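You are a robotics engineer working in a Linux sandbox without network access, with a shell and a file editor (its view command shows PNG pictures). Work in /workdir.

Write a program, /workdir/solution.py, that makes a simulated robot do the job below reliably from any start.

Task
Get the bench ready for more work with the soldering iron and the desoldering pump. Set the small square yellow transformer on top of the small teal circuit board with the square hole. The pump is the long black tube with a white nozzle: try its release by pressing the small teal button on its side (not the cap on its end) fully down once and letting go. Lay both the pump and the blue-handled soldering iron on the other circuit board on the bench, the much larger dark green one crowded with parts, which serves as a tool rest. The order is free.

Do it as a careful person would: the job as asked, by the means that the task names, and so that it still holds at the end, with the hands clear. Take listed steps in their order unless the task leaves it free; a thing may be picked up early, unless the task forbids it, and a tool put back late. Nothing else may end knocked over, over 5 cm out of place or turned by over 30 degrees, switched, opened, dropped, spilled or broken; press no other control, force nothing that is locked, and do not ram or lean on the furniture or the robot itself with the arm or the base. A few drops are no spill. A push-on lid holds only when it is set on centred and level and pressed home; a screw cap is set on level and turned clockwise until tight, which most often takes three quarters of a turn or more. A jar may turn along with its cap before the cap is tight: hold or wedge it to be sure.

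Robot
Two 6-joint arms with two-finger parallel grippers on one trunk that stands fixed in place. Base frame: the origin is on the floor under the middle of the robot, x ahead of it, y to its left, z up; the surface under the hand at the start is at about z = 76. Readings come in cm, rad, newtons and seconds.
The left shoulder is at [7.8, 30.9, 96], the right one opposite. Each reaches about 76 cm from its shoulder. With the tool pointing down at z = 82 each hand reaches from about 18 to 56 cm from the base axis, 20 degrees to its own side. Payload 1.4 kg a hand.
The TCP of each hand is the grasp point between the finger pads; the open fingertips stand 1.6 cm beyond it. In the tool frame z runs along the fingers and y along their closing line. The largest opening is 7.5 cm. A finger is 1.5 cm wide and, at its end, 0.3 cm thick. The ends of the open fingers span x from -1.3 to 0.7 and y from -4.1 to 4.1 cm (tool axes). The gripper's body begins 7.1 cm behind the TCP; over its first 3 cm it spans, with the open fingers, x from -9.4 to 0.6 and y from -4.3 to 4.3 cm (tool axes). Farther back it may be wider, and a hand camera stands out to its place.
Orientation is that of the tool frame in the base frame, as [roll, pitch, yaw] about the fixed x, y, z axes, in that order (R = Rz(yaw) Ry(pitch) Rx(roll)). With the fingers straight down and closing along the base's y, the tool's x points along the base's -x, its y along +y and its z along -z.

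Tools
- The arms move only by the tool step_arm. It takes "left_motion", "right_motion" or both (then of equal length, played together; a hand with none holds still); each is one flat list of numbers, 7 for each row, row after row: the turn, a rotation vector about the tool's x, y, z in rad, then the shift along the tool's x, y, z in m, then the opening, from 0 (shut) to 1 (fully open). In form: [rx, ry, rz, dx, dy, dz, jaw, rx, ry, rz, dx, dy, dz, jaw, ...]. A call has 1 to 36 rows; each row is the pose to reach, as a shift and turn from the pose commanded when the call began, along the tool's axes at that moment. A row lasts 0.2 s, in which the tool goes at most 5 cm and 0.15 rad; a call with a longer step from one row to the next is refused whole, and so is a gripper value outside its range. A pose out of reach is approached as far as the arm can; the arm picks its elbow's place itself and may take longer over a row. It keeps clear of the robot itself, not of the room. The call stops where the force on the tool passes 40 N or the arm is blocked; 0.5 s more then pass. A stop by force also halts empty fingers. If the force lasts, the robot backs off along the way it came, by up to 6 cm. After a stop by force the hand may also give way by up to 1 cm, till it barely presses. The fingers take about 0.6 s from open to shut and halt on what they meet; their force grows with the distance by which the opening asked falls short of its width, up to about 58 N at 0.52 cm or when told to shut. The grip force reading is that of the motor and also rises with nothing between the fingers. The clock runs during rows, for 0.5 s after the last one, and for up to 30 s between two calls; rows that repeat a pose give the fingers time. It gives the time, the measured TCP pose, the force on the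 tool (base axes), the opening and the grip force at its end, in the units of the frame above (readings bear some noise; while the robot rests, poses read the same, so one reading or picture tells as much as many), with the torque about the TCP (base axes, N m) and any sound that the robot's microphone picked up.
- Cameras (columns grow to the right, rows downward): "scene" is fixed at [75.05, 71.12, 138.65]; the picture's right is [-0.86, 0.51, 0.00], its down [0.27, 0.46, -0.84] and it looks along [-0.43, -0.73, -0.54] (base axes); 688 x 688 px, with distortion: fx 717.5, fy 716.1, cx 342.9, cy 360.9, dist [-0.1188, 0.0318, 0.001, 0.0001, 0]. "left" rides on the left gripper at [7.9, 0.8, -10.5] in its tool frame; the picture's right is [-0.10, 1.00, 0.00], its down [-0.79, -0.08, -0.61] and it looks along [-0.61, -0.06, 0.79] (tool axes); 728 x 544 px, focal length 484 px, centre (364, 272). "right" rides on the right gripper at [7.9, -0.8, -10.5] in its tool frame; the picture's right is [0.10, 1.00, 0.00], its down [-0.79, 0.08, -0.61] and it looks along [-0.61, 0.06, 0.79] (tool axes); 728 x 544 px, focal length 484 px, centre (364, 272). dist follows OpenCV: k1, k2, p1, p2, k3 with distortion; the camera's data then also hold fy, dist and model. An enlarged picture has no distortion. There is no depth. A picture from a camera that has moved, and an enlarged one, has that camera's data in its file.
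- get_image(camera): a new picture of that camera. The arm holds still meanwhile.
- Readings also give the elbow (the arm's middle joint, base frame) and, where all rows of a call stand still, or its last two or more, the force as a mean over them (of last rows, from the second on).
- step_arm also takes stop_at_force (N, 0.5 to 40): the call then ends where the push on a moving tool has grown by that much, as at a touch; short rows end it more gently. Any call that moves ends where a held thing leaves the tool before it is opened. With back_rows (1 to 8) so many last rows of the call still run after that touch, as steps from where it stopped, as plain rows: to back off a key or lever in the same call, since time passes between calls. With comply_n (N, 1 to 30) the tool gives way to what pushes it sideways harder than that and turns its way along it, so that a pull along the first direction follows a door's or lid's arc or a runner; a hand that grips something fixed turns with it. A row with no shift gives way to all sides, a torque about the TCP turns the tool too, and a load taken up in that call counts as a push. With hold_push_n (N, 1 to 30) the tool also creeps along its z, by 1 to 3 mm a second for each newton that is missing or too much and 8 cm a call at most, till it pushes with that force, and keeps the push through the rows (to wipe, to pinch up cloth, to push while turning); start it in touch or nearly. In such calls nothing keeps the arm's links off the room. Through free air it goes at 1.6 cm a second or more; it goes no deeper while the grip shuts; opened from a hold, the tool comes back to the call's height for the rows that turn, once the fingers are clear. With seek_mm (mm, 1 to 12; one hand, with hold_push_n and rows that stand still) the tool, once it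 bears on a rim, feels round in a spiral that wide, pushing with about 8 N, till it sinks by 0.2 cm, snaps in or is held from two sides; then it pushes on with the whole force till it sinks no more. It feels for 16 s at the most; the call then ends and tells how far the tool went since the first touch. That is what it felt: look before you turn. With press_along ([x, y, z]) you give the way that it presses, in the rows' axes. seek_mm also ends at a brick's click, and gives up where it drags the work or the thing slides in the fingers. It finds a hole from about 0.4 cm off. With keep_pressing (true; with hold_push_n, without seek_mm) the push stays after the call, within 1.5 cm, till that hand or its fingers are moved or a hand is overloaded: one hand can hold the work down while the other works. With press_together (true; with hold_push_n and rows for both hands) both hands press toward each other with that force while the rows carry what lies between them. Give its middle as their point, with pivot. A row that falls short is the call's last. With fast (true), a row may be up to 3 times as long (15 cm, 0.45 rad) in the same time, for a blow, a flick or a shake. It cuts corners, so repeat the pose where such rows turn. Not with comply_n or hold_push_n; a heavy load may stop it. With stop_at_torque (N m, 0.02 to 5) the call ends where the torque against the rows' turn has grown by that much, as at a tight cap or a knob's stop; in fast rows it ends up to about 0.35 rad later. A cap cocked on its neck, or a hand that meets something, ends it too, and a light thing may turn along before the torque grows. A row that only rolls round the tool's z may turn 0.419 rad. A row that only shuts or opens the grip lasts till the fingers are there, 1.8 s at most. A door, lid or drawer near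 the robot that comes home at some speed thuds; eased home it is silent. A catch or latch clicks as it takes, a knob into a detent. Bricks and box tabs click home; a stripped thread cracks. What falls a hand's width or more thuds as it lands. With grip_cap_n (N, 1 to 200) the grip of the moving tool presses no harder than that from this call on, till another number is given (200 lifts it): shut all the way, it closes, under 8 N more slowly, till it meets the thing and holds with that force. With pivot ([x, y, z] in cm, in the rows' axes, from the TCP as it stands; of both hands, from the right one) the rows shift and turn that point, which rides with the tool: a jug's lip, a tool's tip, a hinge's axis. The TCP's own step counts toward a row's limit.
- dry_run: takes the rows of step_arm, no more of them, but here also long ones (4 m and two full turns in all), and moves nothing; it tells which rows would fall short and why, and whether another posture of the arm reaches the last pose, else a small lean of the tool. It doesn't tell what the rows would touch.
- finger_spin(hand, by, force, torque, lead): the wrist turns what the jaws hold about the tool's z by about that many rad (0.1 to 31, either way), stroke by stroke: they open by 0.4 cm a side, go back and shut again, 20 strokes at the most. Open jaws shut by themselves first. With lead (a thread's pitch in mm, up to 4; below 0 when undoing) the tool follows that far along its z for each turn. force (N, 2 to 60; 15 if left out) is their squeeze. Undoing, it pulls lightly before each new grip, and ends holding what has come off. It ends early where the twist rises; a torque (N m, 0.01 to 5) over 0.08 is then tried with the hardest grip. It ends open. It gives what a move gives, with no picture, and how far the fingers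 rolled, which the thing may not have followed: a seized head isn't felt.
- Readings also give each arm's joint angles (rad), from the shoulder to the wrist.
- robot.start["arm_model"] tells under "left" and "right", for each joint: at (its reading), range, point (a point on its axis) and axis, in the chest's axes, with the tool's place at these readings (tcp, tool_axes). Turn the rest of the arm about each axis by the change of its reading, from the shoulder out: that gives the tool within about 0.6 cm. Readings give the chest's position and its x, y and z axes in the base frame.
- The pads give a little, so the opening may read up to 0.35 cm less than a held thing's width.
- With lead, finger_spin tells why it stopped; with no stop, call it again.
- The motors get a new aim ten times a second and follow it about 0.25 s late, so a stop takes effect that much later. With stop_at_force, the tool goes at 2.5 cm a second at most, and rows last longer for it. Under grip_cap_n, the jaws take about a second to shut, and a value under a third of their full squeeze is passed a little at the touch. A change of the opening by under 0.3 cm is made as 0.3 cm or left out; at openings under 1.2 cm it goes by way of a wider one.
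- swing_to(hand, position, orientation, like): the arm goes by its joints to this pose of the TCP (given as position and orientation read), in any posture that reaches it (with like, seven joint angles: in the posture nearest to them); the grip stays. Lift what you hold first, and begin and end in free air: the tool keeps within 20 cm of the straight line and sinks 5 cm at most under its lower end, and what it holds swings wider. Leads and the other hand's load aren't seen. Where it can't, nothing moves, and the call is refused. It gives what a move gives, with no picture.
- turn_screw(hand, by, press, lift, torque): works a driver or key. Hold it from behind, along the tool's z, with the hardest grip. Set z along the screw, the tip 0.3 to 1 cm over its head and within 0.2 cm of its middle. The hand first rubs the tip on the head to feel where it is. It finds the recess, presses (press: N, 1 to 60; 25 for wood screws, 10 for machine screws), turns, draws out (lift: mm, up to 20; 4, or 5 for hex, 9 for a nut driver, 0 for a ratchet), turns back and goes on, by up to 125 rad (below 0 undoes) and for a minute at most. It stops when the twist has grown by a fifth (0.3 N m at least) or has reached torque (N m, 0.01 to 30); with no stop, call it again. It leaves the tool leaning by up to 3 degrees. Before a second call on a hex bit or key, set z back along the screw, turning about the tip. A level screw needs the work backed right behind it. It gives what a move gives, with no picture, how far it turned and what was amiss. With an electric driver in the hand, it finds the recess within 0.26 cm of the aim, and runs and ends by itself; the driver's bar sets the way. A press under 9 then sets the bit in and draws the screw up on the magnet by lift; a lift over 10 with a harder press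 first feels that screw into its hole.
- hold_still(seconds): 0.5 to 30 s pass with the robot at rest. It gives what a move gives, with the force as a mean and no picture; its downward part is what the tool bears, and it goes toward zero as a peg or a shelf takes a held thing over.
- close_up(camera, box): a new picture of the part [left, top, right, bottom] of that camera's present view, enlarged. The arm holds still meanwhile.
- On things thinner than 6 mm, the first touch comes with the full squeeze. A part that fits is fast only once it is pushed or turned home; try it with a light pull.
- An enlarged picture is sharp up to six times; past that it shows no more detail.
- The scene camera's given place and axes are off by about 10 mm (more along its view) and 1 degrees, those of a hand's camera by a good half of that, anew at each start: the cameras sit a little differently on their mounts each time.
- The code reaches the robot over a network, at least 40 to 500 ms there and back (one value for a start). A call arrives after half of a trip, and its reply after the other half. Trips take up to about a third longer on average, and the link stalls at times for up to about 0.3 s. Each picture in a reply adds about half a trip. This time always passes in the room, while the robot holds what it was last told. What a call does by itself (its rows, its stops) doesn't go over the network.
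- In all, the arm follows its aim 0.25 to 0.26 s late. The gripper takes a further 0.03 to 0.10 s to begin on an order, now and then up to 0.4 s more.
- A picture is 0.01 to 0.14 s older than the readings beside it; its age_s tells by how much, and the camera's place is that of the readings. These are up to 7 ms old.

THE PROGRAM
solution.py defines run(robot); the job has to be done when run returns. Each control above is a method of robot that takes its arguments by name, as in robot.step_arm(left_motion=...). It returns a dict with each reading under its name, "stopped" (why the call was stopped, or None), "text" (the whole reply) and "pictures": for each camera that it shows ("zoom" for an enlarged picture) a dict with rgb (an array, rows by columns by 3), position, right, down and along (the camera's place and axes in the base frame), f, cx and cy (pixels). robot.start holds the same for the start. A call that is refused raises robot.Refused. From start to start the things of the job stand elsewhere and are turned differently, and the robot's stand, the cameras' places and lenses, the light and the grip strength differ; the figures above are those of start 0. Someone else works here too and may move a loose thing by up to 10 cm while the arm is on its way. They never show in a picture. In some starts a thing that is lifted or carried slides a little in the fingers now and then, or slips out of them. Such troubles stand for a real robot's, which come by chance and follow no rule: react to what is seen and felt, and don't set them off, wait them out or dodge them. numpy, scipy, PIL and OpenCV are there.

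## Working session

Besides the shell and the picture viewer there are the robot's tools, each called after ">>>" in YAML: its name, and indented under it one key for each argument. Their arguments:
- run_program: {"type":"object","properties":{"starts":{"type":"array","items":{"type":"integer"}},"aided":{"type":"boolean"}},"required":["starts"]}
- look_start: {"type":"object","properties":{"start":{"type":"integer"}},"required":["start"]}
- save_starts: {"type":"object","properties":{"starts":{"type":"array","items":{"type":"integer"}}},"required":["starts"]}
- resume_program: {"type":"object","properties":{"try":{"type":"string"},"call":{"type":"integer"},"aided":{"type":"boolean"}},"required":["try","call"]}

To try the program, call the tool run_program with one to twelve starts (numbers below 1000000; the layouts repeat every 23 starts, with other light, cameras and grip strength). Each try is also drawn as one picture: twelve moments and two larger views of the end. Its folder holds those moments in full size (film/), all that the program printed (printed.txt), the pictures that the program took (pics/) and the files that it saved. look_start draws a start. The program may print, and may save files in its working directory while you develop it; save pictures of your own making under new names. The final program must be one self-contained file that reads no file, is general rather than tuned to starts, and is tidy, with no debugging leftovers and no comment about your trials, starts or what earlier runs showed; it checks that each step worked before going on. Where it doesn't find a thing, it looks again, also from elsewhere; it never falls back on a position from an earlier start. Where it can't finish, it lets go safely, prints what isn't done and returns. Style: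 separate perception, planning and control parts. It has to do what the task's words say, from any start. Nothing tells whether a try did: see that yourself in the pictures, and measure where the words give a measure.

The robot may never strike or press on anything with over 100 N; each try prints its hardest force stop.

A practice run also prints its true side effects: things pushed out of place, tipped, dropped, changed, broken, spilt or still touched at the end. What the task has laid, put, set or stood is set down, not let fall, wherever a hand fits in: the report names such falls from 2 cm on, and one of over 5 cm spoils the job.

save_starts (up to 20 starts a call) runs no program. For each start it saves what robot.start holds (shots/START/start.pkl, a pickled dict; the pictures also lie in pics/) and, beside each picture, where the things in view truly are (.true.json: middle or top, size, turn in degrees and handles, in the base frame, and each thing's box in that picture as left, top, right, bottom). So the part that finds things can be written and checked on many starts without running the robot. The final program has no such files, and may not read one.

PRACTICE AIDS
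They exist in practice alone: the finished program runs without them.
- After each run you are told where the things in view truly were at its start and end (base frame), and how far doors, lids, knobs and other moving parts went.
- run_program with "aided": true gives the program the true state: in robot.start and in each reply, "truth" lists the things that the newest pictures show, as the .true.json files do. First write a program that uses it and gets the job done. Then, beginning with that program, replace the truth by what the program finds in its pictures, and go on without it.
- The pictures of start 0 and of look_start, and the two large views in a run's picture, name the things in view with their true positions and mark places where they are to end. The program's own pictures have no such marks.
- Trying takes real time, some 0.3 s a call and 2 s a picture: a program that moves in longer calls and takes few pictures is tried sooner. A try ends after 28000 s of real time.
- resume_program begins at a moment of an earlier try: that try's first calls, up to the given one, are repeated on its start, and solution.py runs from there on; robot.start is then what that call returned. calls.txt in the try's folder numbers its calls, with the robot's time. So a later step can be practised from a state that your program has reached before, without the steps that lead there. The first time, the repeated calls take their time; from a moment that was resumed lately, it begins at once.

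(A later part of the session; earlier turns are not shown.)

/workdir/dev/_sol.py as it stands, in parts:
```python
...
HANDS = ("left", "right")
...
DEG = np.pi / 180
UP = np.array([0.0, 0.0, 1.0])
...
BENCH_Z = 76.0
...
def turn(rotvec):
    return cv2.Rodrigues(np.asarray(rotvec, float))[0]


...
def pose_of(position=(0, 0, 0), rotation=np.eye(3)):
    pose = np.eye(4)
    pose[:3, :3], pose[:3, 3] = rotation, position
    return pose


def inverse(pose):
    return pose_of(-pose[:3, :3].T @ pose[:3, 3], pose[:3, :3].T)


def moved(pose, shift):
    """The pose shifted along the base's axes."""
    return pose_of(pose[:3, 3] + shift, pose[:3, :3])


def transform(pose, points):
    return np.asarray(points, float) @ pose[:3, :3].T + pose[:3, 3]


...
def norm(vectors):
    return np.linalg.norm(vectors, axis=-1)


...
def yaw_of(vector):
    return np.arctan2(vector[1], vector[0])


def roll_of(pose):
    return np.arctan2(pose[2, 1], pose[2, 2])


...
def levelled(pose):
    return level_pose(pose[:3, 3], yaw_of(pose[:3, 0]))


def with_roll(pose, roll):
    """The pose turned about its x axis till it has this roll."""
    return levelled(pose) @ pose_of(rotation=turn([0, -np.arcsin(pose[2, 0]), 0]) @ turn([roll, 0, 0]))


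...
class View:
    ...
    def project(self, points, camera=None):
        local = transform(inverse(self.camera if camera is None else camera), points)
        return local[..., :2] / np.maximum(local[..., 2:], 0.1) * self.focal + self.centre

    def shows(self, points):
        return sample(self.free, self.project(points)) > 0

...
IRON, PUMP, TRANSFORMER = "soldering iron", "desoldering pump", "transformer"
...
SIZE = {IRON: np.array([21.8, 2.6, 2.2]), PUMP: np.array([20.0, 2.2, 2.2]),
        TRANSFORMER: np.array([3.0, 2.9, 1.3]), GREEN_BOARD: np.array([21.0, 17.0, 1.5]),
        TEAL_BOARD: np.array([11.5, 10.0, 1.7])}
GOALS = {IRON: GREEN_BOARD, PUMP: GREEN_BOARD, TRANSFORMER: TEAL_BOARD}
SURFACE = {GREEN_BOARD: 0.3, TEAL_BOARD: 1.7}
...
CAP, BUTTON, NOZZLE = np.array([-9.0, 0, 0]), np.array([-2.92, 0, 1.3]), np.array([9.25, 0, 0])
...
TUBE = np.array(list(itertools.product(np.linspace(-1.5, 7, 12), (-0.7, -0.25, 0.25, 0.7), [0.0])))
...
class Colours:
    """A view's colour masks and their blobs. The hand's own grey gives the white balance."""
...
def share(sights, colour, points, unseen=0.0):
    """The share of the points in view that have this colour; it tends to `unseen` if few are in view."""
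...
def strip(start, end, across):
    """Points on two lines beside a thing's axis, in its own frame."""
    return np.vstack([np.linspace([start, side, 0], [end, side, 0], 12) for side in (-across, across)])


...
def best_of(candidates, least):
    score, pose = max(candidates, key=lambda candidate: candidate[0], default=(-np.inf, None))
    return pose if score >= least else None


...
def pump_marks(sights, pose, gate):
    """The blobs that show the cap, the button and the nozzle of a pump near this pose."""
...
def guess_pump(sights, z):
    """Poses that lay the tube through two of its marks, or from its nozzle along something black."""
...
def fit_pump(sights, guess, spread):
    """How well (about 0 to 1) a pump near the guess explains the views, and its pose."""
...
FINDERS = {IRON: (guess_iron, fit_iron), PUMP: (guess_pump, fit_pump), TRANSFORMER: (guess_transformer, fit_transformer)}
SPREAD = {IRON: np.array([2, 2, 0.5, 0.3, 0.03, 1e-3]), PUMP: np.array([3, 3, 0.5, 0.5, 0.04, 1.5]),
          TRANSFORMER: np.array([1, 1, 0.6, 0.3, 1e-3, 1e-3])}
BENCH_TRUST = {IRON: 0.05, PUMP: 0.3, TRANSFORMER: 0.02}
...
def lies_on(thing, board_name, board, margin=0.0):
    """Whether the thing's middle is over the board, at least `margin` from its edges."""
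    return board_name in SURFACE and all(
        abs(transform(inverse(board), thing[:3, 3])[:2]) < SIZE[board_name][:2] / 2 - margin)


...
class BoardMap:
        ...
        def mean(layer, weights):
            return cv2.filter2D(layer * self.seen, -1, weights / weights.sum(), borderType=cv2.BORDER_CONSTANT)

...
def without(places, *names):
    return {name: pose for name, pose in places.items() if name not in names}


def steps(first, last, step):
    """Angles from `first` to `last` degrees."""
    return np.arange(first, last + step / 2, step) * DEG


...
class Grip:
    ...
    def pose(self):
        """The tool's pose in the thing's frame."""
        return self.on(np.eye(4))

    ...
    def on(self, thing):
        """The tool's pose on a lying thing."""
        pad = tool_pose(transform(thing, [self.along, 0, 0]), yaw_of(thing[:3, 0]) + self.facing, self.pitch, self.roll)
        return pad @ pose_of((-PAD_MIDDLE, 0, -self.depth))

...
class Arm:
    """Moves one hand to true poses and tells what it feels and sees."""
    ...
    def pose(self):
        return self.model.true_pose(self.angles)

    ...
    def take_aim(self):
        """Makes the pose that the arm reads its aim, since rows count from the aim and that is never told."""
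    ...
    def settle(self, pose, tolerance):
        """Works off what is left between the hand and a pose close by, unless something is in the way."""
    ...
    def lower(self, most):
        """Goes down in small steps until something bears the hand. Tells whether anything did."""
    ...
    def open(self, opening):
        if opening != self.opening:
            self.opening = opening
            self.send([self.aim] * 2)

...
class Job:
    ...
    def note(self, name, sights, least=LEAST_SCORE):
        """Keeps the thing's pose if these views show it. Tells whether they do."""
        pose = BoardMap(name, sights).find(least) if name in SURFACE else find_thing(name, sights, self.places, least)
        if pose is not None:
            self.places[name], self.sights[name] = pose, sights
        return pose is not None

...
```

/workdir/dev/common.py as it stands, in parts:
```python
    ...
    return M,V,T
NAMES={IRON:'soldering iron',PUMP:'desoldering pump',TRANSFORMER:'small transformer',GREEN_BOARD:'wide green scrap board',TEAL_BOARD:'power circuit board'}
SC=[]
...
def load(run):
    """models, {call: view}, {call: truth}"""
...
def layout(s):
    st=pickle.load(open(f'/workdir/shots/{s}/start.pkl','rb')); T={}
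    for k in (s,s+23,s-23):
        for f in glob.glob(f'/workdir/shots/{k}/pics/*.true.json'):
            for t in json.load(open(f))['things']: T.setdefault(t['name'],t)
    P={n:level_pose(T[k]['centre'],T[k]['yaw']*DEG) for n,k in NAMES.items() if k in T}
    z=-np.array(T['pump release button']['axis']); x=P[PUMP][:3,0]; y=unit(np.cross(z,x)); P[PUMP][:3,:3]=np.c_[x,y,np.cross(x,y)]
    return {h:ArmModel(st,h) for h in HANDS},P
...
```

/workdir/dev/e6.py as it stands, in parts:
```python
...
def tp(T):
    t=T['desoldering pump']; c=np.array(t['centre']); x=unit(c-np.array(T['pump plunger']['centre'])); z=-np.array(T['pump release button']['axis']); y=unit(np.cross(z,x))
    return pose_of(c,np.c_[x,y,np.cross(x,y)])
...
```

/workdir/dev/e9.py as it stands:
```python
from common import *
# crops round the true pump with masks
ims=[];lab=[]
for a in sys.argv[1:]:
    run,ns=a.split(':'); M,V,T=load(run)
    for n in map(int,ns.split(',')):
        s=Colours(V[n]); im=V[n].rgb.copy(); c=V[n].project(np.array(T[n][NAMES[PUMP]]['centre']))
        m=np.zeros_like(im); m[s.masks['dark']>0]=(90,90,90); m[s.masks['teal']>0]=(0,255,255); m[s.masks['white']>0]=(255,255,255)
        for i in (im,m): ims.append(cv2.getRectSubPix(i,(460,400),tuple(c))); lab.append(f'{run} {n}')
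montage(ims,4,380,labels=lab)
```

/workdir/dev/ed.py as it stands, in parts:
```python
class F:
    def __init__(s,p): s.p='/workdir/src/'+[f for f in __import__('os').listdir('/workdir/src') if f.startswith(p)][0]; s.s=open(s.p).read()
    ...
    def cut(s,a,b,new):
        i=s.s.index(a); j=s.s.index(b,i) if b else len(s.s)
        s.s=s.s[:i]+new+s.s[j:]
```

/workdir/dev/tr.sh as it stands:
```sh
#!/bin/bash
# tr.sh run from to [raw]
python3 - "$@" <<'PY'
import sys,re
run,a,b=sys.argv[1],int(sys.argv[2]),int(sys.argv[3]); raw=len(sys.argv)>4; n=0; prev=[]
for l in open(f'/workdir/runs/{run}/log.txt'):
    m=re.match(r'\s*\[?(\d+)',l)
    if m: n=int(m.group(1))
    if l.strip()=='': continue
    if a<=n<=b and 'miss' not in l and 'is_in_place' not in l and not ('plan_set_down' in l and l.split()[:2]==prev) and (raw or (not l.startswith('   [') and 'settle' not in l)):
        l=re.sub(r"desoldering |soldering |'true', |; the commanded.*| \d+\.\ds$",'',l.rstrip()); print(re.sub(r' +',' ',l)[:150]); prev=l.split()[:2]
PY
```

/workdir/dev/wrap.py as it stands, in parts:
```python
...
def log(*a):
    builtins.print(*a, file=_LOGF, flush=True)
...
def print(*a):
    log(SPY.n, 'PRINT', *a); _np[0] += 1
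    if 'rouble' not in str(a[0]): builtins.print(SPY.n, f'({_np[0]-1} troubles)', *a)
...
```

View /workdir/dev/m.jpg

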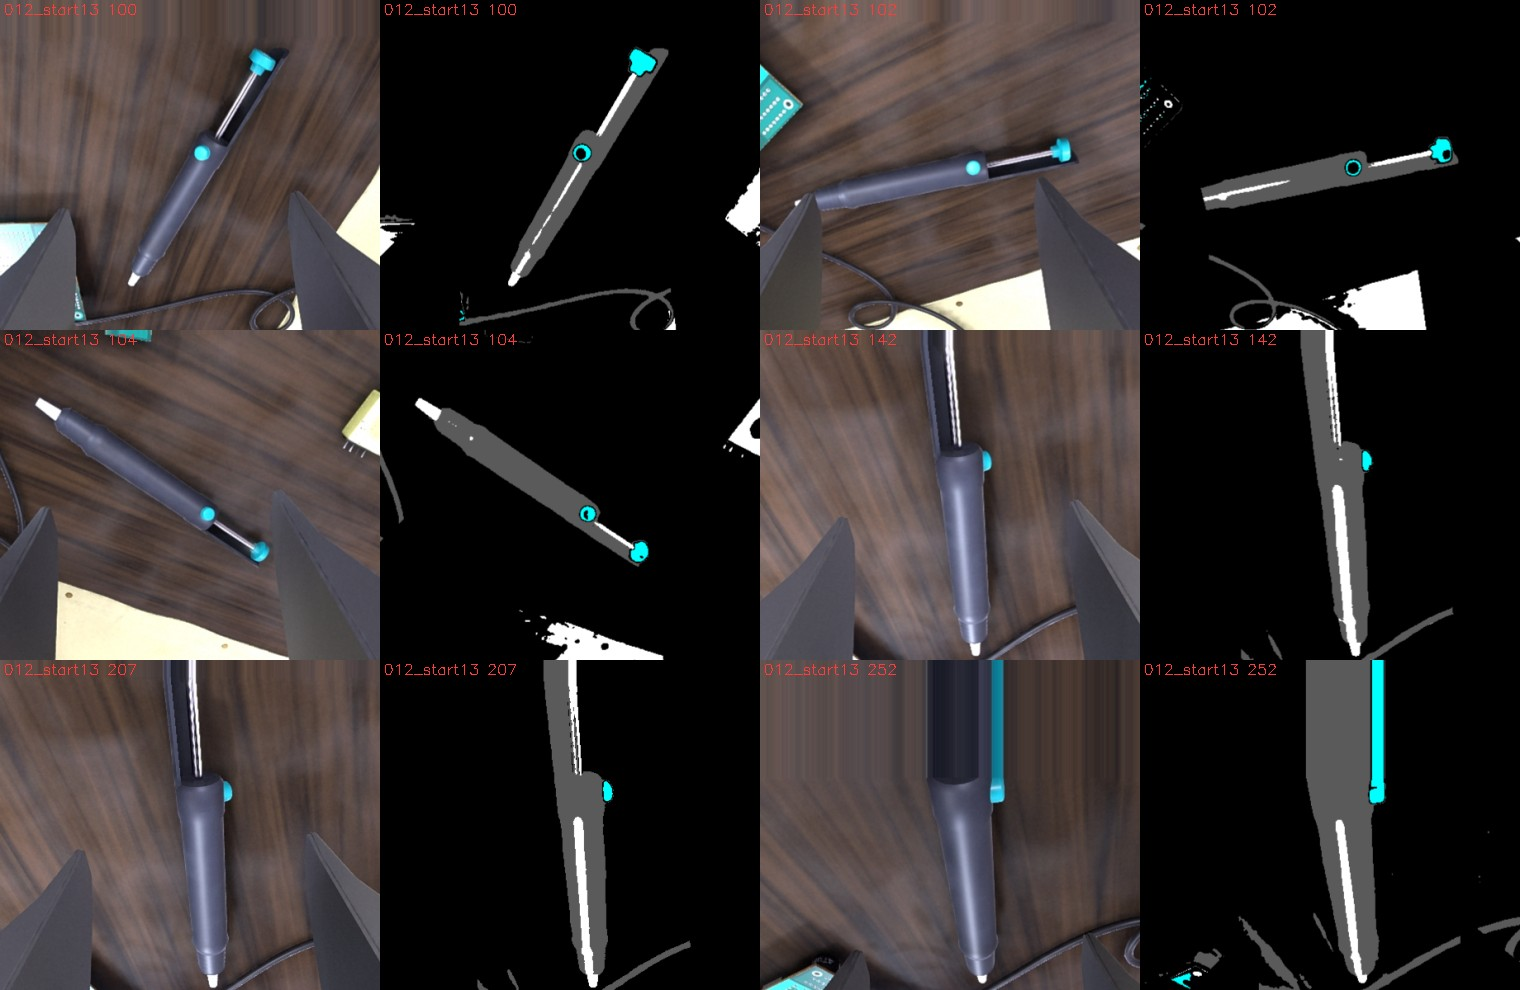

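```bash
cd /workdir/dev; cat > /tmp/a.py <<'E'
from common import *
M,V,T=load('012_start13')
def f(p): return f'({p[0,3]:.2f},{p[1,3]:.2f},{p[2,3]:.2f}|y{yaw_of(p[:3,0])/DEG:.0f} e{np.arcsin(p[2,0])/DEG:.0f} r{roll_of(p)/DEG:.0f})'
S=[Colours(V[n]) for n in (100,102,104)]
for fl in (0.1,1.4):
  for g in guess_pump(S,77.1+fl):
    sc,p=fit_pump(S,g,SPREAD[PUMP]); print(f(g),f(p),round(sc,2),[(m[0],S.index(m[1])) for m in pump_marks(S,p,0.4)])
p=pose_of((44.97,14.57,77.16),turn([0,0,-105*DEG])@turn([0,-4*DEG,0])@turn([33*DEG,0,0]))
sc,p=fit_pump(S,p,SPREAD[PUMP]); print(f(p),sc,[(m[0],S.index(m[1])) for m in pump_marks(S,p,0.4)])
for s in S:
    c=s.view.project(transform(p,BUTTON)).astype(int); print(s.view.rgb[c[1],c[0]-9:c[0]+10:3].tolist())
for n,(x,y,z,a,r) in {142:(48.05,13.86,77.23,-103,-112),207:(48.03,13.79,77.19,-102,-110),252:(47.27,13.89,77.2,-103,-83)}.items():
    s=Colours(V[n]); p=pose_of((x,y,z),turn([0,0,a*DEG])@turn([r*DEG,0,0]))
    sc,p=fit_pump([s],p,SPREAD[PUMP]*[0.2,0.2,0.03,0.06,0.1,0.2]); tube=with_roll(p,0)
    print(n,f(p),sc,[m[0] for m in pump_marks([s],p,0.4)],[share([s],c,transform(tube,TUBE)) for c in('dark','ground')],share([s],'ground',transform(tube,strip(-8,-3.5,0.1))),[share([s],'ground',transform(tube,side),0.2) for side in np.split(strip(-8,7,1.9),2)],s.view.shows(transform(p,TUBE)).mean())
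E
export OMP_NUM_THREADS=1 OPENBLAS_NUM_THREADS=1; PYTHONPATH=. python /tmp/a.py; grep calibrated ../runs/012_start*/log.txt
```

```text
../runs/012_start10/log.txt:calibrated 15.3 [-0.38 -1.12  1.37  1.27  1.91  1.14] [ 1.41 -1.67  1.5  -3.69 -1.19  1.66]
../runs/012_start11/log.txt:calibrated 16.3 [ 0.78 -1.98  1.96  0.44  0.4  -2.33] [-0.51 -1.43  1.08  3.1  -1.11  0.82]
../runs/012_start13/log.txt:calibrated 17.2 [ 1.5  -0.9   0.45 -2.89 -1.19  3.47] [-1.42 -0.73  1.69  1.86  0.85  0.  ]
../runs/012_start14/log.txt:calibrated 15.5 [ 1.43 -0.35 -0.18 -2.37  1.98  0.71] [-0.36 -0.44  1.06 -0.6   1.3   0.84]
../runs/012_start4/log.txt:calibrated 15.5 [-0.74 -1.92  1.3   0.43 -2.88 -1.98] [ 0.73 -0.8   0.82 -0.5   1.38  2.95]
../runs/012_start7/log.txt:calibrated 16.4 [ 1.55 -0.97  0.69 -2.44 -0.22 -0.49] [-1.17 -1.6   2.05  0.71 -0.12 -0.35]Traceback (most recent call last):
  File "/tmp/a.py", line 1, in <module>
    from common import *
  File "/workdir/dev/common.py", line 4, in <module>
    from _sol import *
  File "/workdir/dev/_sol.py", line 14, in <module>
    import cv2
ModuleNotFoundError: No module named 'cv2'
```

```bash
cd /workdir/dev; echo $PYTHONPATH; cat > py <<'E'
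#!/bin/bash
cd /workdir/dev; OMP_NUM_THREADS=1 OPENBLAS_NUM_THREADS=1 PYTHONPATH=.:$PYTHONPATH python "$@"
E
chmod +x py; ./py /tmp/a.py
```

```text
(44.93,14.38,77.20|y-103 e0 r0) (45.16,14.50,76.55|y-103 e-2 r30) 0.8 [(0, 0), (1, 0), (2, 0), (0, 1), (1, 1), (1, 2), (2, 2)]
(44.95,15.45,77.20|y-102 e0 r180) (45.13,14.42,76.57|y-102 e-3 r-166) 0.74 [(0, 0), (2, 0), (0, 1), (1, 1), (2, 2)]
(22.00,20.23,77.20|y-48 e0 r180) (22.00,20.22,77.20|y-48 e-0 r180) -0.17 [(2, 0)]
(44.48,11.68,77.20|y78 e0 r180) (44.40,11.67,77.06|y77 e1 r180) 0.07 [(2, 0), (2, 1), (2, 2)]
(23.76,19.62,77.20|y-63 e0 r180) (22.91,19.14,77.22|y-57 e0 r180) -0.44 [(2, 0)]
(46.13,18.48,77.20|y-105 e0 r180) (46.26,18.53,77.35|y-107 e1 r180) -0.28 [(2, 1)]
(43.06,5.71,77.20|y78 e0 r180) (43.08,6.35,77.22|y79 e4 r180) -0.43 [(2, 0)]
(45.92,14.98,77.20|y-109 e0 r112) (45.14,14.51,76.58|y-103 e-2 r29) 0.81 [(0, 0), (1, 0), (2, 0), (0, 1), (1, 1), (1, 2), (2, 2)]
(45.62,13.91,77.20|y-108 e0 r112) (45.10,14.53,76.72|y-102 e-2 r32) 0.83 [(0, 0), (1, 0), (2, 0), (0, 1), (1, 1), (1, 2), (2, 2)]
(44.14,15.39,77.20|y-97 e0 r-112) (44.73,14.64,78.12|y-101 e-10 r176) 0.86 [(0, 0), (1, 0), (2, 0), (1, 1), (1, 2), (2, 2)]
(43.84,14.31,77.20|y-97 e0 r-112) (45.03,14.40,76.85|y-102 e-4 r-169) 0.78 [(0, 0), (2, 0), (0, 1), (1, 1), (2, 2)]
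(45.60,20.09,77.20|y-100 e0 r0) (46.78,19.94,77.24|y-108 e0 r68) -0.59 [(1, 1)]
(44.63,14.58,78.50|y-103 e0 r0) (45.09,14.54,76.76|y-102 e-2 r31) 0.82 [(0, 0), (1, 0), (2, 0), (0, 1), (1, 1), (1, 2), (2, 2)]
(44.19,13.73,78.50|y-103 e0 r0) (44.89,14.53,77.25|y-105 e4 r32) 0.77 [(0, 0), (1, 0), (0, 1), (1, 1), (1, 2), (2, 2)]
(44.36,15.40,78.50|y-100 e0 r0) (45.06,14.57,76.83|y-102 e-2 r32) 0.83 [(0, 0), (1, 0), (2, 0), (0, 1), (1, 1), (1, 2), (2, 2)]
(23.05,21.25,78.50|y-51 e0 r180) (22.98,21.19,78.50|y-50 e-0 r180) -0.17 [(2, 0)]
(44.86,16.52,78.50|y-102 e0 r180) (44.69,14.67,78.24|y-101 e-9 r176) 0.85 [(0, 0), (1, 0), (2, 0), (1, 1), (1, 2), (2, 2)]
(43.78,11.06,78.50|y78 e0 r180) (44.10,11.75,77.73|y76 e-3 r180) 0.01 [(2, 0), (2, 1), (2, 2)]
(24.45,20.44,78.50|y-63 e0 r180) (23.78,20.06,78.44|y-58 e0 r180) -0.43 [(2, 0)]
(45.56,19.02,78.50|y-105 e0 r180) (45.94,18.80,78.12|y-106 e-0 r180) -0.33 [(2, 1)]
(44.22,11.93,78.50|y78 e0 r180) (44.12,11.75,77.69|y76 e-3 r180) 0.02 [(2, 0), (2, 1), (2, 2)]
(43.28,11.76,78.50|y75 e0 r180) (44.18,11.73,77.60|y76 e-2 r180) 0.03 [(2, 0), (2, 1), (2, 2)]
(42.86,6.35,78.50|y78 e0 r180) (42.59,6.86,78.90|y77 e1 r180) -0.83 [(2, 0)]
(46.54,19.87,78.50|y-110 e0 r112) (45.98,18.69,78.02|y-106 e-1 r-112) -0.4 [(2, 1)]
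(45.17,14.49,76.53|y-103 e-1 r29) 0.7678944260746341 [(0, 0), (1, 0), (2, 0), (0, 1), (1, 1), (1, 2), (2, 2)]
[[84, 234, 248], [65, 255, 255], [80, 254, 252], [107, 255, 255], [93, 245, 255], [25, 186, 215], [59, 109, 134]]
[[92, 94, 115], [90, 185, 203], [152, 255, 255], [159, 254, 255], [136, 255, 255], [106, 254, 254], [74, 245, 253]]
[[93, 95, 116], [91, 93, 118], [74, 173, 202], [68, 235, 254], [59, 243, 253], [47, 236, 255], [39, 234, 255]]
142 (48.09,13.99,77.23|y-103 e0 r-113) 0.16690328305235141 [1] [np.float64(0.7346938775510204), np.float64(0.0)] 0.391304347826087 [np.float64(0.9384615384615385), np.float64(0.9333333333333332)] 1.0
207 (48.12,13.92,77.19|y-102 e-0 r-111) 0.04516415261756884 [1] [np.float64(0.7346938775510204), np.float64(0.0)] 0.5652173913043478 [np.float64(0.9333333333333332), np.float64(0.9333333333333332)] 1.0
252 (47.26,13.88,77.20|y-103 e-0 r-83) 0.24081632653061225 [] [np.float64(0.7346938775510204), np.float64(0.0)] 0.0 [np.float64(0.6888888888888889), np.float64(0.911111111111111)] 1.0
```

```bash
cd /workdir/dev; cat > /tmp/a.py <<'E'
import glob,re,numpy as np
np.set_printoptions(precision=2,suppress=True,linewidth=200)
for run in sorted(glob.glob('/workdir/runs/01[12]*')):
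    L=open(run+'/log.txt').read().split('\n'); D={'l':[],'r':[]}; h=None
    for l in L:
        m=re.match(r'\s+\[\d+\] t\d+ ([lr]) rows',l)
        if m: h=m.group(1)
        if 'lead' in l and 'miss' in l: D[h].append([float(x) for x in re.findall(r'-?\d+\.\d*',l.split('lead')[1])])
    for h in 'lr':
        a=np.array(D[h]); print(run[-11:],h,'lo',np.percentile(a,15,axis=0),'hi',np.percentile(a,85,axis=0))
E
./py /tmp/a.py
```

```text
011_start10 l lo [-0.19 -0.8  -0.6  -0.46 -0.31 -0.38] hi [0.21 0.76 0.68 0.41 0.28 0.31]
011_start10 r lo [-0.16 -0.78 -0.57 -0.4  -0.22 -0.37] hi [0.2  0.78 0.49 0.27 0.21 0.32]
011_start11 l lo [-0.14 -1.04 -0.28 -0.53 -0.11 -0.2 ] hi [0.23 0.75 0.73 0.2  0.18 0.35]
011_start11 r lo [-0.46 -1.01 -0.3  -0.42 -0.22 -0.28] hi [-0.01  0.67  0.72  0.17  0.17  0.67]
011_start16 l lo [-0.16 -1.03 -0.67 -0.26 -0.37 -0.38] hi [0.27 0.51 0.63 0.32 0.31 0.42]
011_start16 r lo [-0.33 -0.82 -0.32 -0.49 -0.14 -0.43] hi [0.15 0.7  0.53 0.19 0.37 0.29]
011_start21 l lo [-0.19 -0.78 -0.66 -0.55 -0.19 -0.34] hi [0.21 0.84 0.66 0.39 0.31 0.43]
011_start21 r lo [-0.3  -0.78 -0.14 -0.48 -0.3  -0.41] hi [0.16 0.68 0.64 0.45 0.15 0.32]
/011_start5 l lo [-0.21 -0.92 -0.52 -0.5  -0.38 -0.43] hi [0.19 0.8  0.71 0.27 0.16 0.3 ]
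/011_start5 r lo [-0.17 -1.16 -0.43 -0.38 -0.36 -0.3 ] hi [0.6  0.69 0.54 0.5  0.61 0.58]
/011_start7 l lo [-0.13 -1.14 -0.19 -0.82 -0.22 -0.3 ] hi [0.21 0.65 0.93 0.12 0.25 0.31]
/011_start7 r lo [-0.38 -0.79 -0.37 -0.4  -0.23 -0.48] hi [0.14 0.63 0.67 0.24 0.17 0.16]
012_start10 l lo [-0.2  -0.9  -0.56 -0.5  -0.31 -0.4 ] hi [0.16 0.74 0.67 0.37 0.16 0.36]
012_start10 r lo [-0.23 -0.87 -0.44 -0.49 -0.28 -0.48] hi [0.2  0.75 0.54 0.22 0.28 0.23]
012_start11 l lo [-0.2  -0.89 -0.51 -0.3  -0.28 -0.44] hi [0.34 0.52 0.5  0.31 0.28 0.48]
012_start11 r lo [-0.28 -0.83 -0.37 -0.57 -0.27 -0.42] hi [0.12 0.77 0.49 0.23 0.15 0.4 ]
012_start13 l lo [-0.22 -0.7  -0.56 -0.41 -0.29 -0.27] hi [0.27 0.79 0.59 0.47 0.31 0.49]
012_start13 r lo [-0.29 -0.87 -0.43 -0.55 -0.32 -0.38] hi [0.27 0.54 0.66 0.24 0.19 0.33]
012_start14 l lo [-0.19 -0.9  -1.57 -0.28 -0.36 -0.39] hi [0.21 0.75 0.23 0.81 0.44 0.14]
012_start14 r lo [-0.43 -0.83 -0.26 -0.46 -0.35 -0.48] hi [0.15 0.44 0.64 0.15 0.17 0.2 ]
/012_start4 l lo [-0.2  -0.91 -0.9  -0.48 -0.26 -0.35] hi [0.35 0.87 0.52 0.6  0.35 0.41]
/012_start4 r lo [-0.31 -0.82 -0.99 -0.51 -0.16 -0.34] hi [0.21 0.67 0.58 0.55 0.35 0.41]
/012_start7 l lo [ 0.17 -1.36  0.39 -0.75 -0.21 -0.18] hi [0.86 0.34 1.81 0.18 0.31 0.66]
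/012_start7 r lo [-0.4  -0.79 -0.39 -0.47 -0.39 -0.54] hi [0.08 0.79 0.68 0.18 0.08 0.24]
```

```bash
cd /workdir/dev; grep -n "swing_to\|OOR" ../runs/012_start7/log.txt ../runs/012_start14/log.txt | head; awk '/ l rows/{n=$1} / r rows/{n=""} /miss/{if(n!="")print n,$0}' ../runs/012_start7/log.txt | head -24; echo;  awk '/ l rows/{n=$1} / r rows/{n=""} /miss/{if(n!="")print n,$0}' ../runs/012_start14/log.txt | awk 'NR%3==0' | head -24
```

```text
../runs/012_start7/log.txt:1:   [1] swing_to 0.9 None
../runs/012_start7/log.txt:2:   [2] swing_to 1.8 None
../runs/012_start7/log.txt:124:   [74] swing_to 173.1 None
../runs/012_start14/log.txt:1:   [1] swing_to 0.8 None
../runs/012_start14/log.txt:2:   [2] swing_to 1.7 None
../runs/012_start14/log.txt:118:   [70] swing_to 146.4 None
[4]    [ miss [-0.26 -0.26 -0.08] lead [-0.05  0.48 -0.56 -0.29  0.33 -0.05]
[6]    [ miss [-0.07 -0.09 -0.13] lead [-0.02  0.35 -0.35 -0.29  0.16 -0.55]
[8]    [ miss [ 0.09  0.34 -0.11] lead [ 0.22  0.2   0.77 -0.77 -0.26 -0.11]
[10]    [ miss [ 0.02  0.14 -0.16] lead [ 0.34 -1.    0.59  0.05  0.19 -0.19]
[12]    [ miss [ 0.03  0.04 -0.17] lead [-0.13 -1.03  0.67 -0.52 -0.27  0.51]
[14]    [ miss [-0.01  0.03  0.01] lead [ 0.27  0.41 -0.16  0.05  0.45  0.42]
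[16]    [ miss [-0.04 -0.01 -0.15] lead [-0.25 -0.93  0.53 -0.51 -0.4   0.09]
[18]    [ miss [-0.02 -0.   -0.1 ] lead [ 0.19  0.21  0.51  0.19  0.37 -0.25]
[20]    [ miss [ 0.02  0.06 -0.18] lead [ 0.02 -0.7   0.09  0.7  -0.28 -0.41]
[40]    [ miss [-0.04  0.14 -0.03] lead [ 0.44  0.43 -0.28  0.05  0.47 -0.24]
[42]    [ miss [ 0.01 -0.05 -0.16] lead [ 0.11 -1.09  0.72 -0.57  0.17  0.27]
[44]    [ miss [-0.08  0.02 -0.21] lead [ 0.12 -0.98  0.48 -0.56  0.05  0.26]
[46]    [ miss [-0.18 -0.2  -0.02] lead [-0.54 -0.19 -0.03  0.23 -0.29 -0.7 ]
[54]    [ miss [-0.06 -0.13  0.1 ] lead [ 0.09  0.36  0.23 -0.34 -0.26 -0.21]
[56]    [ miss [ 0.1  -0.01 -0.3 ] lead [ 0.29 -1.27  1.02 -0.51 -0.2   0.11]
[58]    [ miss [-0.04 -0.05 -0.45] lead [ 0.13 -1.17  0.52 -0.34  0.3   0.14]
[60]    [ miss [0.04 0.31 0.05] lead [ 0.38 -0.59  0.54  0.35  0.19  0.04]
[88]    [ miss [0.34 0.5  0.09] lead [ 0.96  0.49 -0.07  0.2  -0.15  0.01]
[90]    [ miss [ 0.51  0.3  -0.28] lead [ 0.82 -1.72  1.86 -0.72 -0.32  0.51]
[92]    [ miss [ 0.64  0.28 -0.13] lead [ 0.91 -1.39  1.48 -0.38  0.53  0.54]
[94]    [ miss [0.3  0.08 0.17] lead [ 0.03 -0.88  1.11  0.23  0.59 -0.3 ]
[138]    [ miss [0.46 0.26 0.04] lead [ 0.86 -0.32  1.07 -0.27  0.39  0.16]
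[140]    [ miss [ 0.38  0.24 -0.14] lead [ 0.81 -1.26  1.1  -0.31  0.23  0.5 ]
[142]    [ miss [0.51 0.1  0.01] lead [ 0.7  -1.15  1.31 -0.25  0.26  0.49]

[8]    [ miss [-0.14  0.07  0.04] lead [-0.19  1.08 -0.45  0.14 -0.36 -0.36]
[14]    [ miss [-0.05  0.06  0.11] lead [ 0.26  0.67 -0.35  0.05  0.34  0.35]
[20]    [ miss [-0.04  0.05  0.09] lead [-0.14 -0.43  0.48  0.1  -0.39  0.  ]
[44]    [ miss [-0.01 -0.05 -0.01] lead [ 0.1  -0.45  0.23 -0.13 -0.06  0.  ]
[137]    [ miss [-0.19  0.11 -0.59] lead [ 0.26 -1.06 -0.43  0.23  0.49  0.3 ]
[142]    [ miss [-0.36  0.27 -0.56] lead [-0.08  0.64 -2.09  1.24 -0.27 -0.17]
[153]    [ miss [-0.55  0.23 -1.1 ] lead [ 0.14 -1.42 -0.51  0.05  0.75 -0.48]
[156]    [ miss [ 0.09 -0.02  0.66] lead [-0.11  1.4   0.33 -0.65 -0.89 -0.11]
[162]    [ miss [-0.46  0.31 -0.93] lead [ 0.21 -1.29 -0.52  0.8   0.51 -0.12]
[174]    [ miss [-0.28  0.19 -0.56] lead [ 0.08  0.47 -1.67  0.77 -0.27 -0.03]
[179]    [ miss [-0.36 -0.01 -0.6 ] lead [ 0.02 -0.25 -2.41  1.49 -0.22 -0.19]
[192]    [ miss [-0.42  0.34 -0.97] lead [-0.06  0.15 -2.09  1.2   0.25 -0.39]
[204]    [ miss [-0.27  0.2  -0.67] lead [ 0.09  0.16 -1.44  0.61 -0.15  0.31]
[251]    [ miss [-0.47  0.18 -0.44] lead [ 0.19  0.03 -0.35 -0.18  0.02 -0.39]
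[257]    [ miss [-0.46  0.12 -0.37] lead [ 0.13  0.12 -1.05  0.39 -0.1  -0.63]
[269]    [ miss [-0.4   0.21 -0.36] lead [ 0.01 -0.82 -1.21  0.75  0.35 -0.23]
[273]    [ miss [-0.32  0.21 -0.55] lead [-0.17  0.55 -1.    0.62  0.06 -0.17]
[276]    [ miss [-0.18  0.24  0.64] lead [-0.22  1.47  0.08 -1.27  0.44 -0.06]
[282]    [ miss [-0.3   0.3  -0.85] lead [-0.14 -1.1  -1.54  0.98  0.18 -0.12]
[335]    [ miss [-0.27 -0.13 -0.37] lead [-0.11  0.52 -1.35  0.51 -0.19 -0.25]
```

```bash
cd /workdir/dev; cat ed.py; (./py reg.py p '010*' '011*' '012*' > /tmp/reg_before.txt 2>&1; tail -40 /tmp/reg_before.txt | cut -c1-120)
```

```text
class F:
    def __init__(s,p): s.p='/workdir/src/'+[f for f in __import__('os').listdir('/workdir/src') if f.startswith(p)][0]; s.s=open(s.p).read()
    def __enter__(s): return s
    def __exit__(s,t,*a):
        if t is None: open(s.p,'w').write(s.s)
    def r(s,a,b):
        assert a in s.s, a
        s.s=s.s.replace(a,b)
    def cut(s,a,b,new):
        i=s.s.index(a); j=s.s.index(b,i) if b else len(s.s)
        s.s=s.s[:i]+new+s.s[j:]
010_start1 253 note3 vis3 sc0.53 [ 1.12  1.34 -1.45  2.  ] z78.6
010_start1 548 note3 vis3 sc0.53 [ 1.1   1.36 -1.51  1.84] z78.6
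010_start1 554 note3 vis3 sc0.67 [ 0.86  1.53 -1.23  0.55] z78.6
010_start10 103 note3 vis1 sc0.27 [ 0.17  0.81  0.08 -0.01] z77.1
010_start11 195 trac1 vis1 sc0.2 [-1.28 -0.55  0.17 -0.  ] z77.1 body True
010_start4 175 trac1 vis1 sc-0.0 None z78.2 body True
011_start7 122 trac1 vis1 sc0.17 None z77.1 body True
011_start7 288 trac1 vis1 sc-2.0 None z77.1 body False
012_start13 104 note3 vis3 sc0.86 [ 0.03 -1.46  1.02  0.21] z77.1
012_start13 107 trac1 vis1 sc0.29 [-0.12 -1.58  1.07  0.34] z77.1 body True
012_start13 110 trac1 vis1 sc0.37 [-0.1  -1.66  1.07 -0.02] z77.1 body True
012_start13 142 trac1 vis1 sc0.17 None z77.1 body True
012_start13 156 note3 vis2 sc0.18 [-33.87  -2.92   1.4  104.  ] z77.1
012_start13 162 note3 vis0 sc0.29 [-35.37   4.46   1.4  101.  ] z77.1
012_start13 207 trac1 vis1 sc0.05 None z77.1 body True
012_start13 252 trac1 vis1 sc0.24 [ 0.27 -1.71  0.1  -2.  ] z77.1 body True
012_start4 120 trac1 vis1 sc0.17 None z77.1 body True
296 good; score,|dz|,|dyaw| mean [0.73 0.14 1.06] pct10/90 0.48 [0.28 2.11]
```

```bash
cd /workdir/dev; cat > /tmp/e.py <<'E'
from ed import F
with F('30') as f:
    f.r('(green > np.maximum(1.7 * red, red + 50))','(green > red + np.clip(0.7 * red, 50, 85))')
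    f.r('''    guard = share(sights, "ground", transform(tube, strip(-8, -3.5, 0.1)))
''','''    guard = min(share(sights, "ground", transform(pose, strip(-8, -3.5, 0.1) - depth * UP)) for depth in (0, 0.7))
''')
    f.r('''    return marked + 0.6 * black - doubt - 0.2, pose
''','''    oddness = max(0, abs(pose[2, 0]) - 0.07) + 0.1 * (pose[2, 2] < -0.8)
    return marked + 0.6 * black - doubt - oddness - 0.2, pose
''')
    f.r('0.03, 0.06, 0.1, 0.2])], 0.2)','0.03, 0.06, 0.1, 0.2])], 0.1)')
with F('50') as f:
    f.r('''    def __init__(self, robot, readings, hand):
        self.robot, self.readings, self.hand = robot, readings, hand
''','''    def __init__(self, robot, readings, hand, arms):
        self.robot, self.readings, self.hand, self.arms = robot, readings, hand, arms
''')
    f.r('''                self.take_aim()
                raise''','''                for arm in self.arms.values():
                    arm.take_aim()
                raise''')
with F('60') as f:
    f.r('''        self.arms = {hand: Arm(robot, readings, hand) for hand in HANDS}
''','''        self.arms = {}
        for hand in HANDS:
            self.arms[hand] = Arm(robot, readings, hand, self.arms)
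''')
    f.r('self.note(name, [sight])','self.note(name, [sight], least=0.5)')
    f.r('''        arm.settle(grip.on(self.places[name]), 0.12)
''','''        arm.settle(grip.on(self.places[name]), 0.12)
        if name == PUMP and self.places[name][2, 3] < BENCH_Z + SIZE[name][2] / 2 + 0.4:
            arm.lower(0.8)
''')
E
./py /tmp/e.py; ./py reg.py p '010*' '011*' '012*' | tail -40 | cut -c1-120
```

```text
010_start1 253 note3 vis3 sc0.43 [ 1.12  1.34 -1.45  2.  ] z78.6
010_start1 448 note3 vis3 sc0.54 [ 2.35 -5.24 -1.2   6.1 ] z78.6
010_start1 554 note3 vis3 sc0.67 [ 0.86  1.53 -1.23  0.55] z78.6
010_start10 103 note3 vis1 sc0.27 [ 0.17  0.81  0.08 -0.01] z77.1
010_start11 195 trac1 vis1 sc0.2 [-1.28 -0.55  0.17 -0.  ] z77.1 body True
010_start4 175 trac1 vis1 sc-0.09 None z78.2 body True
011_start7 288 trac1 vis1 sc-2.0 None z77.1 body False
012_start13 107 trac1 vis1 sc0.31 [-0.12 -1.58  1.07  0.34] z77.1 body True
012_start13 110 trac1 vis1 sc0.3 [-0.1  -1.66  1.07 -0.02] z77.1 body True
012_start13 156 note3 vis2 sc0.3 [ 0.04 -1.55  0.1  -2.07] z77.1
012_start13 162 note3 vis0 sc0.19 [-35.37   4.46   1.4  101.  ] z77.1
012_start13 252 trac1 vis1 sc0.24 [ 0.27 -1.71  0.1  -2.  ] z77.1 body True
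012_start14 177 note3 vis3 sc1.0 [-0.27 -0.55  1.03  0.44] z77.1
300 good; score,|dz|,|dyaw| mean [0.75 0.13 1.06] pct10/90 0.46 [0.28 2.07]
```

```bash
cd /workdir/dev; cat > dbg.py <<'E'
"""dbg.py RUN n,n,n : pump candidates"""
from common import *
M,V,T=load(sys.argv[1]); ns=list(map(int,sys.argv[2].split(',')))
def f(p): return f'({p[0,3]:.2f},{p[1,3]:.2f},{p[2,3]:.2f}|y{yaw_of(p[:3,0])/DEG:.0f} e{np.arcsin(p[2,0])/DEG:.0f} r{roll_of(p)/DEG:.0f})'
S=[Colours(V[n]) for n in ns]; R=[]
for fl in (0.1,1.4):
  for g in guess_pump(S,77.1+fl):
    sc,p=fit_pump(S,g,SPREAD[PUMP]); R.append((round(sc,2),f(g),f(p),' '.join(f'{m[0]}@{S.index(m[1])}' for m in pump_marks(S,p,0.4))))
for r in sorted(R)[::-1][:6]: print(*r)
t=T[ns[-1]]; print([ (t[k]['centre'],t[k].get('yaw')) for k in('desoldering pump','pump release button','pump plunger')])
E
./py dbg.py 012_start14 173,175,177;  ./py dbg.py 010_start1 249,251,253; ./py e9.py 012_start14:173,175,177 010_start1:249,251,253; ./tr.sh 012_start14 150 190
```

```text
1.0 (45.23,6.27,78.50|y-90 e0 r180) (45.13,5.25,78.13|y-89 e-3 r143) 0@0 1@0 2@0 0@1 1@1 1@2 2@2
0.95 (44.28,6.53,78.50|y-84 e0 r0) (45.39,5.24,77.78|y-90 e-2 r112) 0@0 1@0 2@0 1@1 1@2 2@2
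0.91 (45.10,5.34,78.50|y-89 e0 r0) (45.37,5.20,77.47|y-89 e0 r80) 0@0 1@0 2@0 0@1 1@1 1@2 2@2
0.85 (43.37,4.67,78.50|y-80 e0 r0) (45.47,5.24,77.23|y-90 e2 r77) 1@0 2@0 0@1 1@1 1@2 2@2
0.8 (45.27,4.98,77.20|y-89 e0 r0) (45.45,5.20,77.19|y-90 e2 r73) 1@0 2@0 0@1 1@1 1@2 2@2
0.8 (44.40,5.85,77.20|y-84 e0 r0) (45.46,5.21,77.19|y-90 e2 r74) 1@0 2@0 0@1 1@1 1@2 2@2
[([45.4, 5.8, 77.1], -89.0), ([44.2, 8.7, 77.1], None), ([45.3, 13.6, 77.1], None)]
0.43 (39.33,-21.98,77.20|y96 e0 r180) (39.52,-21.96,77.15|y97 e-0 r180) 2@0
0.43 (38.94,-22.05,78.50|y108 e0 r180) (39.07,-22.15,78.34|y97 e-0 r180) 2@0
0.43 (38.74,-22.06,78.50|y96 e0 r180) (39.02,-22.02,78.26|y97 e-1 r180) 2@0
0.3 (39.49,-21.34,77.20|y108 e0 r180) (39.45,-21.45,77.19|y98 e0 r180) 
0.3 (39.18,-19.24,77.20|y-84 e0 r180) (39.19,-19.23,77.20|y-84 e-0 r180) 2@0
0.09 (39.53,-24.36,77.20|y87 e0 r180) (39.62,-24.21,77.05|y89 e0 r180) 2@2
[([38.4, -23.3, 78.6], 95.0), ([39.7, -26.1, 78.0], None), ([39.1, -31.0, 78.6], None)]
152 plan_set_down [0.05 (45.58,4.61,78.26|y88 e-5 r160)] 
158 lower True (45.44,4.86,78.39|y89 e-4 r159) [0.27] 
169 note green board True (33.60,-36.20,76.75|y34 e0 r0) [0.87] ([34.1, -35.8, 76.8], 36.0)
177 note pump True (45.45,5.20,77.20|y-90 e2 r74) [0.86] ([45.4, 5.8, 77.1], -89.0, 89)
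177 plan_grasp [0.92 left G(-2.9,0,5,-10)] 
180 track_thing pump (45.49,5.06,77.20|y-90 e2 r86) [0.79] ([45.4, 5.8, 77.1], -89.0, 89)
185 track_thing pump (45.53,4.95,77.20|y-90 e2 r84) [0.59] ([45.4, 5.8, 77.1], -89.0, 89)
188 SQUEEZE 2.27 55.5 {'centre': [44.4, 8.7, 77.1], 'handles': [[44.1, 8.7, 77.1]], 'moves': 'slides', 'axis': [1.0, 0.0, 0.0], 'now': 0.2, 'shut_open
```

View /workdir/dev/m.jpg

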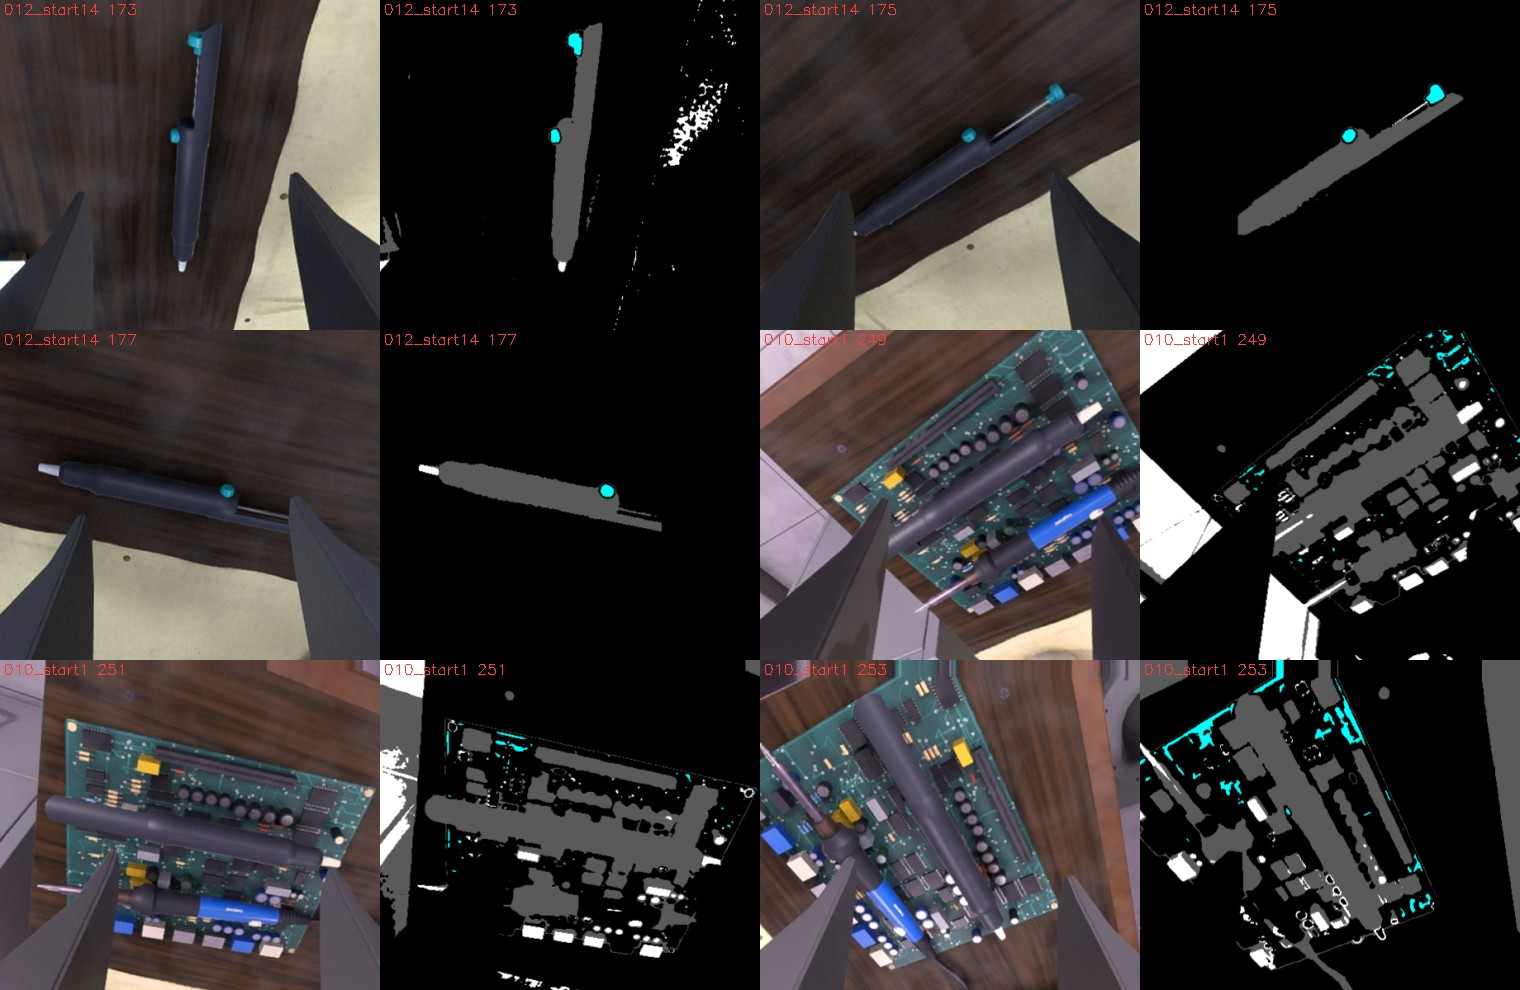

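```bash
cd /workdir/dev; cat > /tmp/e.py <<'E'
from ed import F
with F('40') as f:
    f.cut('def placed(','def gap_to_bench','')
    f.cut('def without(','def steps(','')
    f.cut('def body_balls(','def parking_places','')
with F('30') as f:
    f.cut('def find_thing(','def track_thing','''def without(places, *names):
    return {name: pose for name, pose in places.items() if name not in names}


def placed(pose, balls):
    """Balls (x, y, z, radius), taken from this pose's frame to the base frame."""
    return np.column_stack([transform(pose, balls[:, :3]), balls[:, 3]])


def body_balls(name, pose):
    length, width = SIZE[name][:2]
    return placed(pose, [(x, 0, 0, width / 2) for x in np.linspace(-0.5, 0.5, 12) * (length - width)])


def gap_to_things(balls, places):
    gaps = [norm(np.maximum(abs(transform(inverse(levelled(pose)), balls[:, :3])) - SIZE[name] / 2, 0)) - balls[:, 3]
            for name, pose in places.items()]
    return np.min(gaps, initial=np.inf)


def find_thing(name, sights, places, least):
    """The thing's pose as these views show it, or None. With nothing under it, it must lie flat on the bench."""
    guess, fit = FINDERS[name]
    flat = BENCH_Z + 0.1 + SIZE[name][2] / 2
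    guesses = guess(sights, flat) + guess(sights, flat + 1.3) + ([places[name]] if name in places else [])
    pose = best_of([fit(sights, pose, SPREAD[name]) for pose in guesses], least)
    if pose is None or any(lies_on(pose, other, place) for other, place in places.items()):
        return pose
    lying = moved(pose, (flat - pose[2, 3]) * UP)
    if pose[2, 3] < flat + 0.7 or gap_to_things(body_balls(name, lying), without(places, name)) > 0:
        return fit(sights, lying, SPREAD[name] * [1, 1, BENCH_TRUST[name], 1, 1, 1])[1]
    return pose


''')
with F('40') as f:
    f.r('placed(pose, body_balls(name))','body_balls(name, pose)')
with F('60') as f:
    f.r('''        for name in SIZE:
            self.note(name, sights, least=0.1)''','''        for name in (*SURFACE, *GOALS):
            self.note(name, sights, least=0.1)''')
E
./py /tmp/e.py; for k in p t i; do ./py reg.py $k '010*' '011*' '012*' | tail -22 | cut -c1-120; done
```

```text
010_start1 59 trac1 vis1 sc0.0 None z77.1 body True
010_start11 58 trac1 vis1 sc0.6 [-0.34 -0.24  0.1  -5.48] z77.1 body True
010_start12 57 trac1 vis1 sc0.0 None z77.1 body True
010_start4 57 trac1 vis1 sc0.0 None z77.1 body True
010_start8 100 note3 vis2 sc0.79 [-0.    0.35  0.12  7.17] z77.1
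010_start8 119 trac1 vis1 sc0.0 None z77.1 body True
012_start4 70 trac1 vis1 sc0.0 None z77.1 body True
152 good; score,|dz|,|dyaw| mean [0.77 0.14 1.16] pct10/90 0.662 [0.26 2.21]multiprocessing.pool.RemoteTraceback: 
"""
Traceback (most recent call last):
  File "/workdir/dev/reg.py", line 25, in one
    p=find_thing(name,S,P,0.1) if m.group(2)=='note' else track_thing(name,S[0],P[name])
      ~~~~~~~~~~^^^^^^^^^^^^^^
  File "/workdir/dev/_sol.py", line 864, in find_thing
    if pose[2, 3] < flat + 0.7 or gap_to_things(body_balls(name, lying), without(places, name)) > 0:
                                                ~~~~~~~~~~^^^^^^^^^^^^^
  File "/workdir/dev/_sol.py", line 846, in body_balls
    return placed(pose, [(x, 0, 0, width / 2) for x in np.linspace(-0.5, 0.5, 12) * (length - width)])
  File "/workdir/dev/_sol.py", line 841, in placed
    return np.column_stack([transform(pose, balls[:, :3]), balls[:, 3]])
                                            ~~~~~^^^^^^^
TypeError: list indices must be integers or slices, not tuple
"""

The above exception was the direct cause of the following exception:

Traceback (most recent call last):
  File "/workdir/dev/reg.py", line 37, in <module>
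    with Pool(2) as p: R=p.map(one,runs,1)
                         ~~~~~^^^^^^^^^^^^
TypeError: list indices must be integers or slices, not tuple
multiprocessing.pool.RemoteTraceback: 
"""
Traceback (most recent call last):
  File "/workdir/dev/reg.py", line 25, in one
    p=find_thing(name,S,P,0.1) if m.group(2)=='note' else track_thing(name,S[0],P[name])
      ~~~~~~~~~~^^^^^^^^^^^^^^
  File "/workdir/dev/_sol.py", line 864, in find_thing
    if pose[2, 3] < flat + 0.7 or gap_to_things(body_balls(name, lying), without(places, name)) > 0:
                                                ~~~~~~~~~~^^^^^^^^^^^^^
  File "/workdir/dev/_sol.py", line 846, in body_balls
    return placed(pose, [(x, 0, 0, width / 2) for x in np.linspace(-0.5, 0.5, 12) * (length - width)])
  File "/workdir/dev/_sol.py", line 841, in placed
    return np.column_stack([transform(pose, balls[:, :3]), balls[:, 3]])
                                            ~~~~~^^^^^^^
TypeError: list indices must be integers or slices, not tuple
"""

The above exception was the direct cause of the following exception:

Traceback (most recent call last):
  File "/workdir/dev/reg.py", line 37, in <module>
    with Pool(2) as p: R=p.map(one,runs,1)
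                         ~~~~~^^^^^^^^^^^^
TypeError: list indices must be integers or slices, not tuple
```

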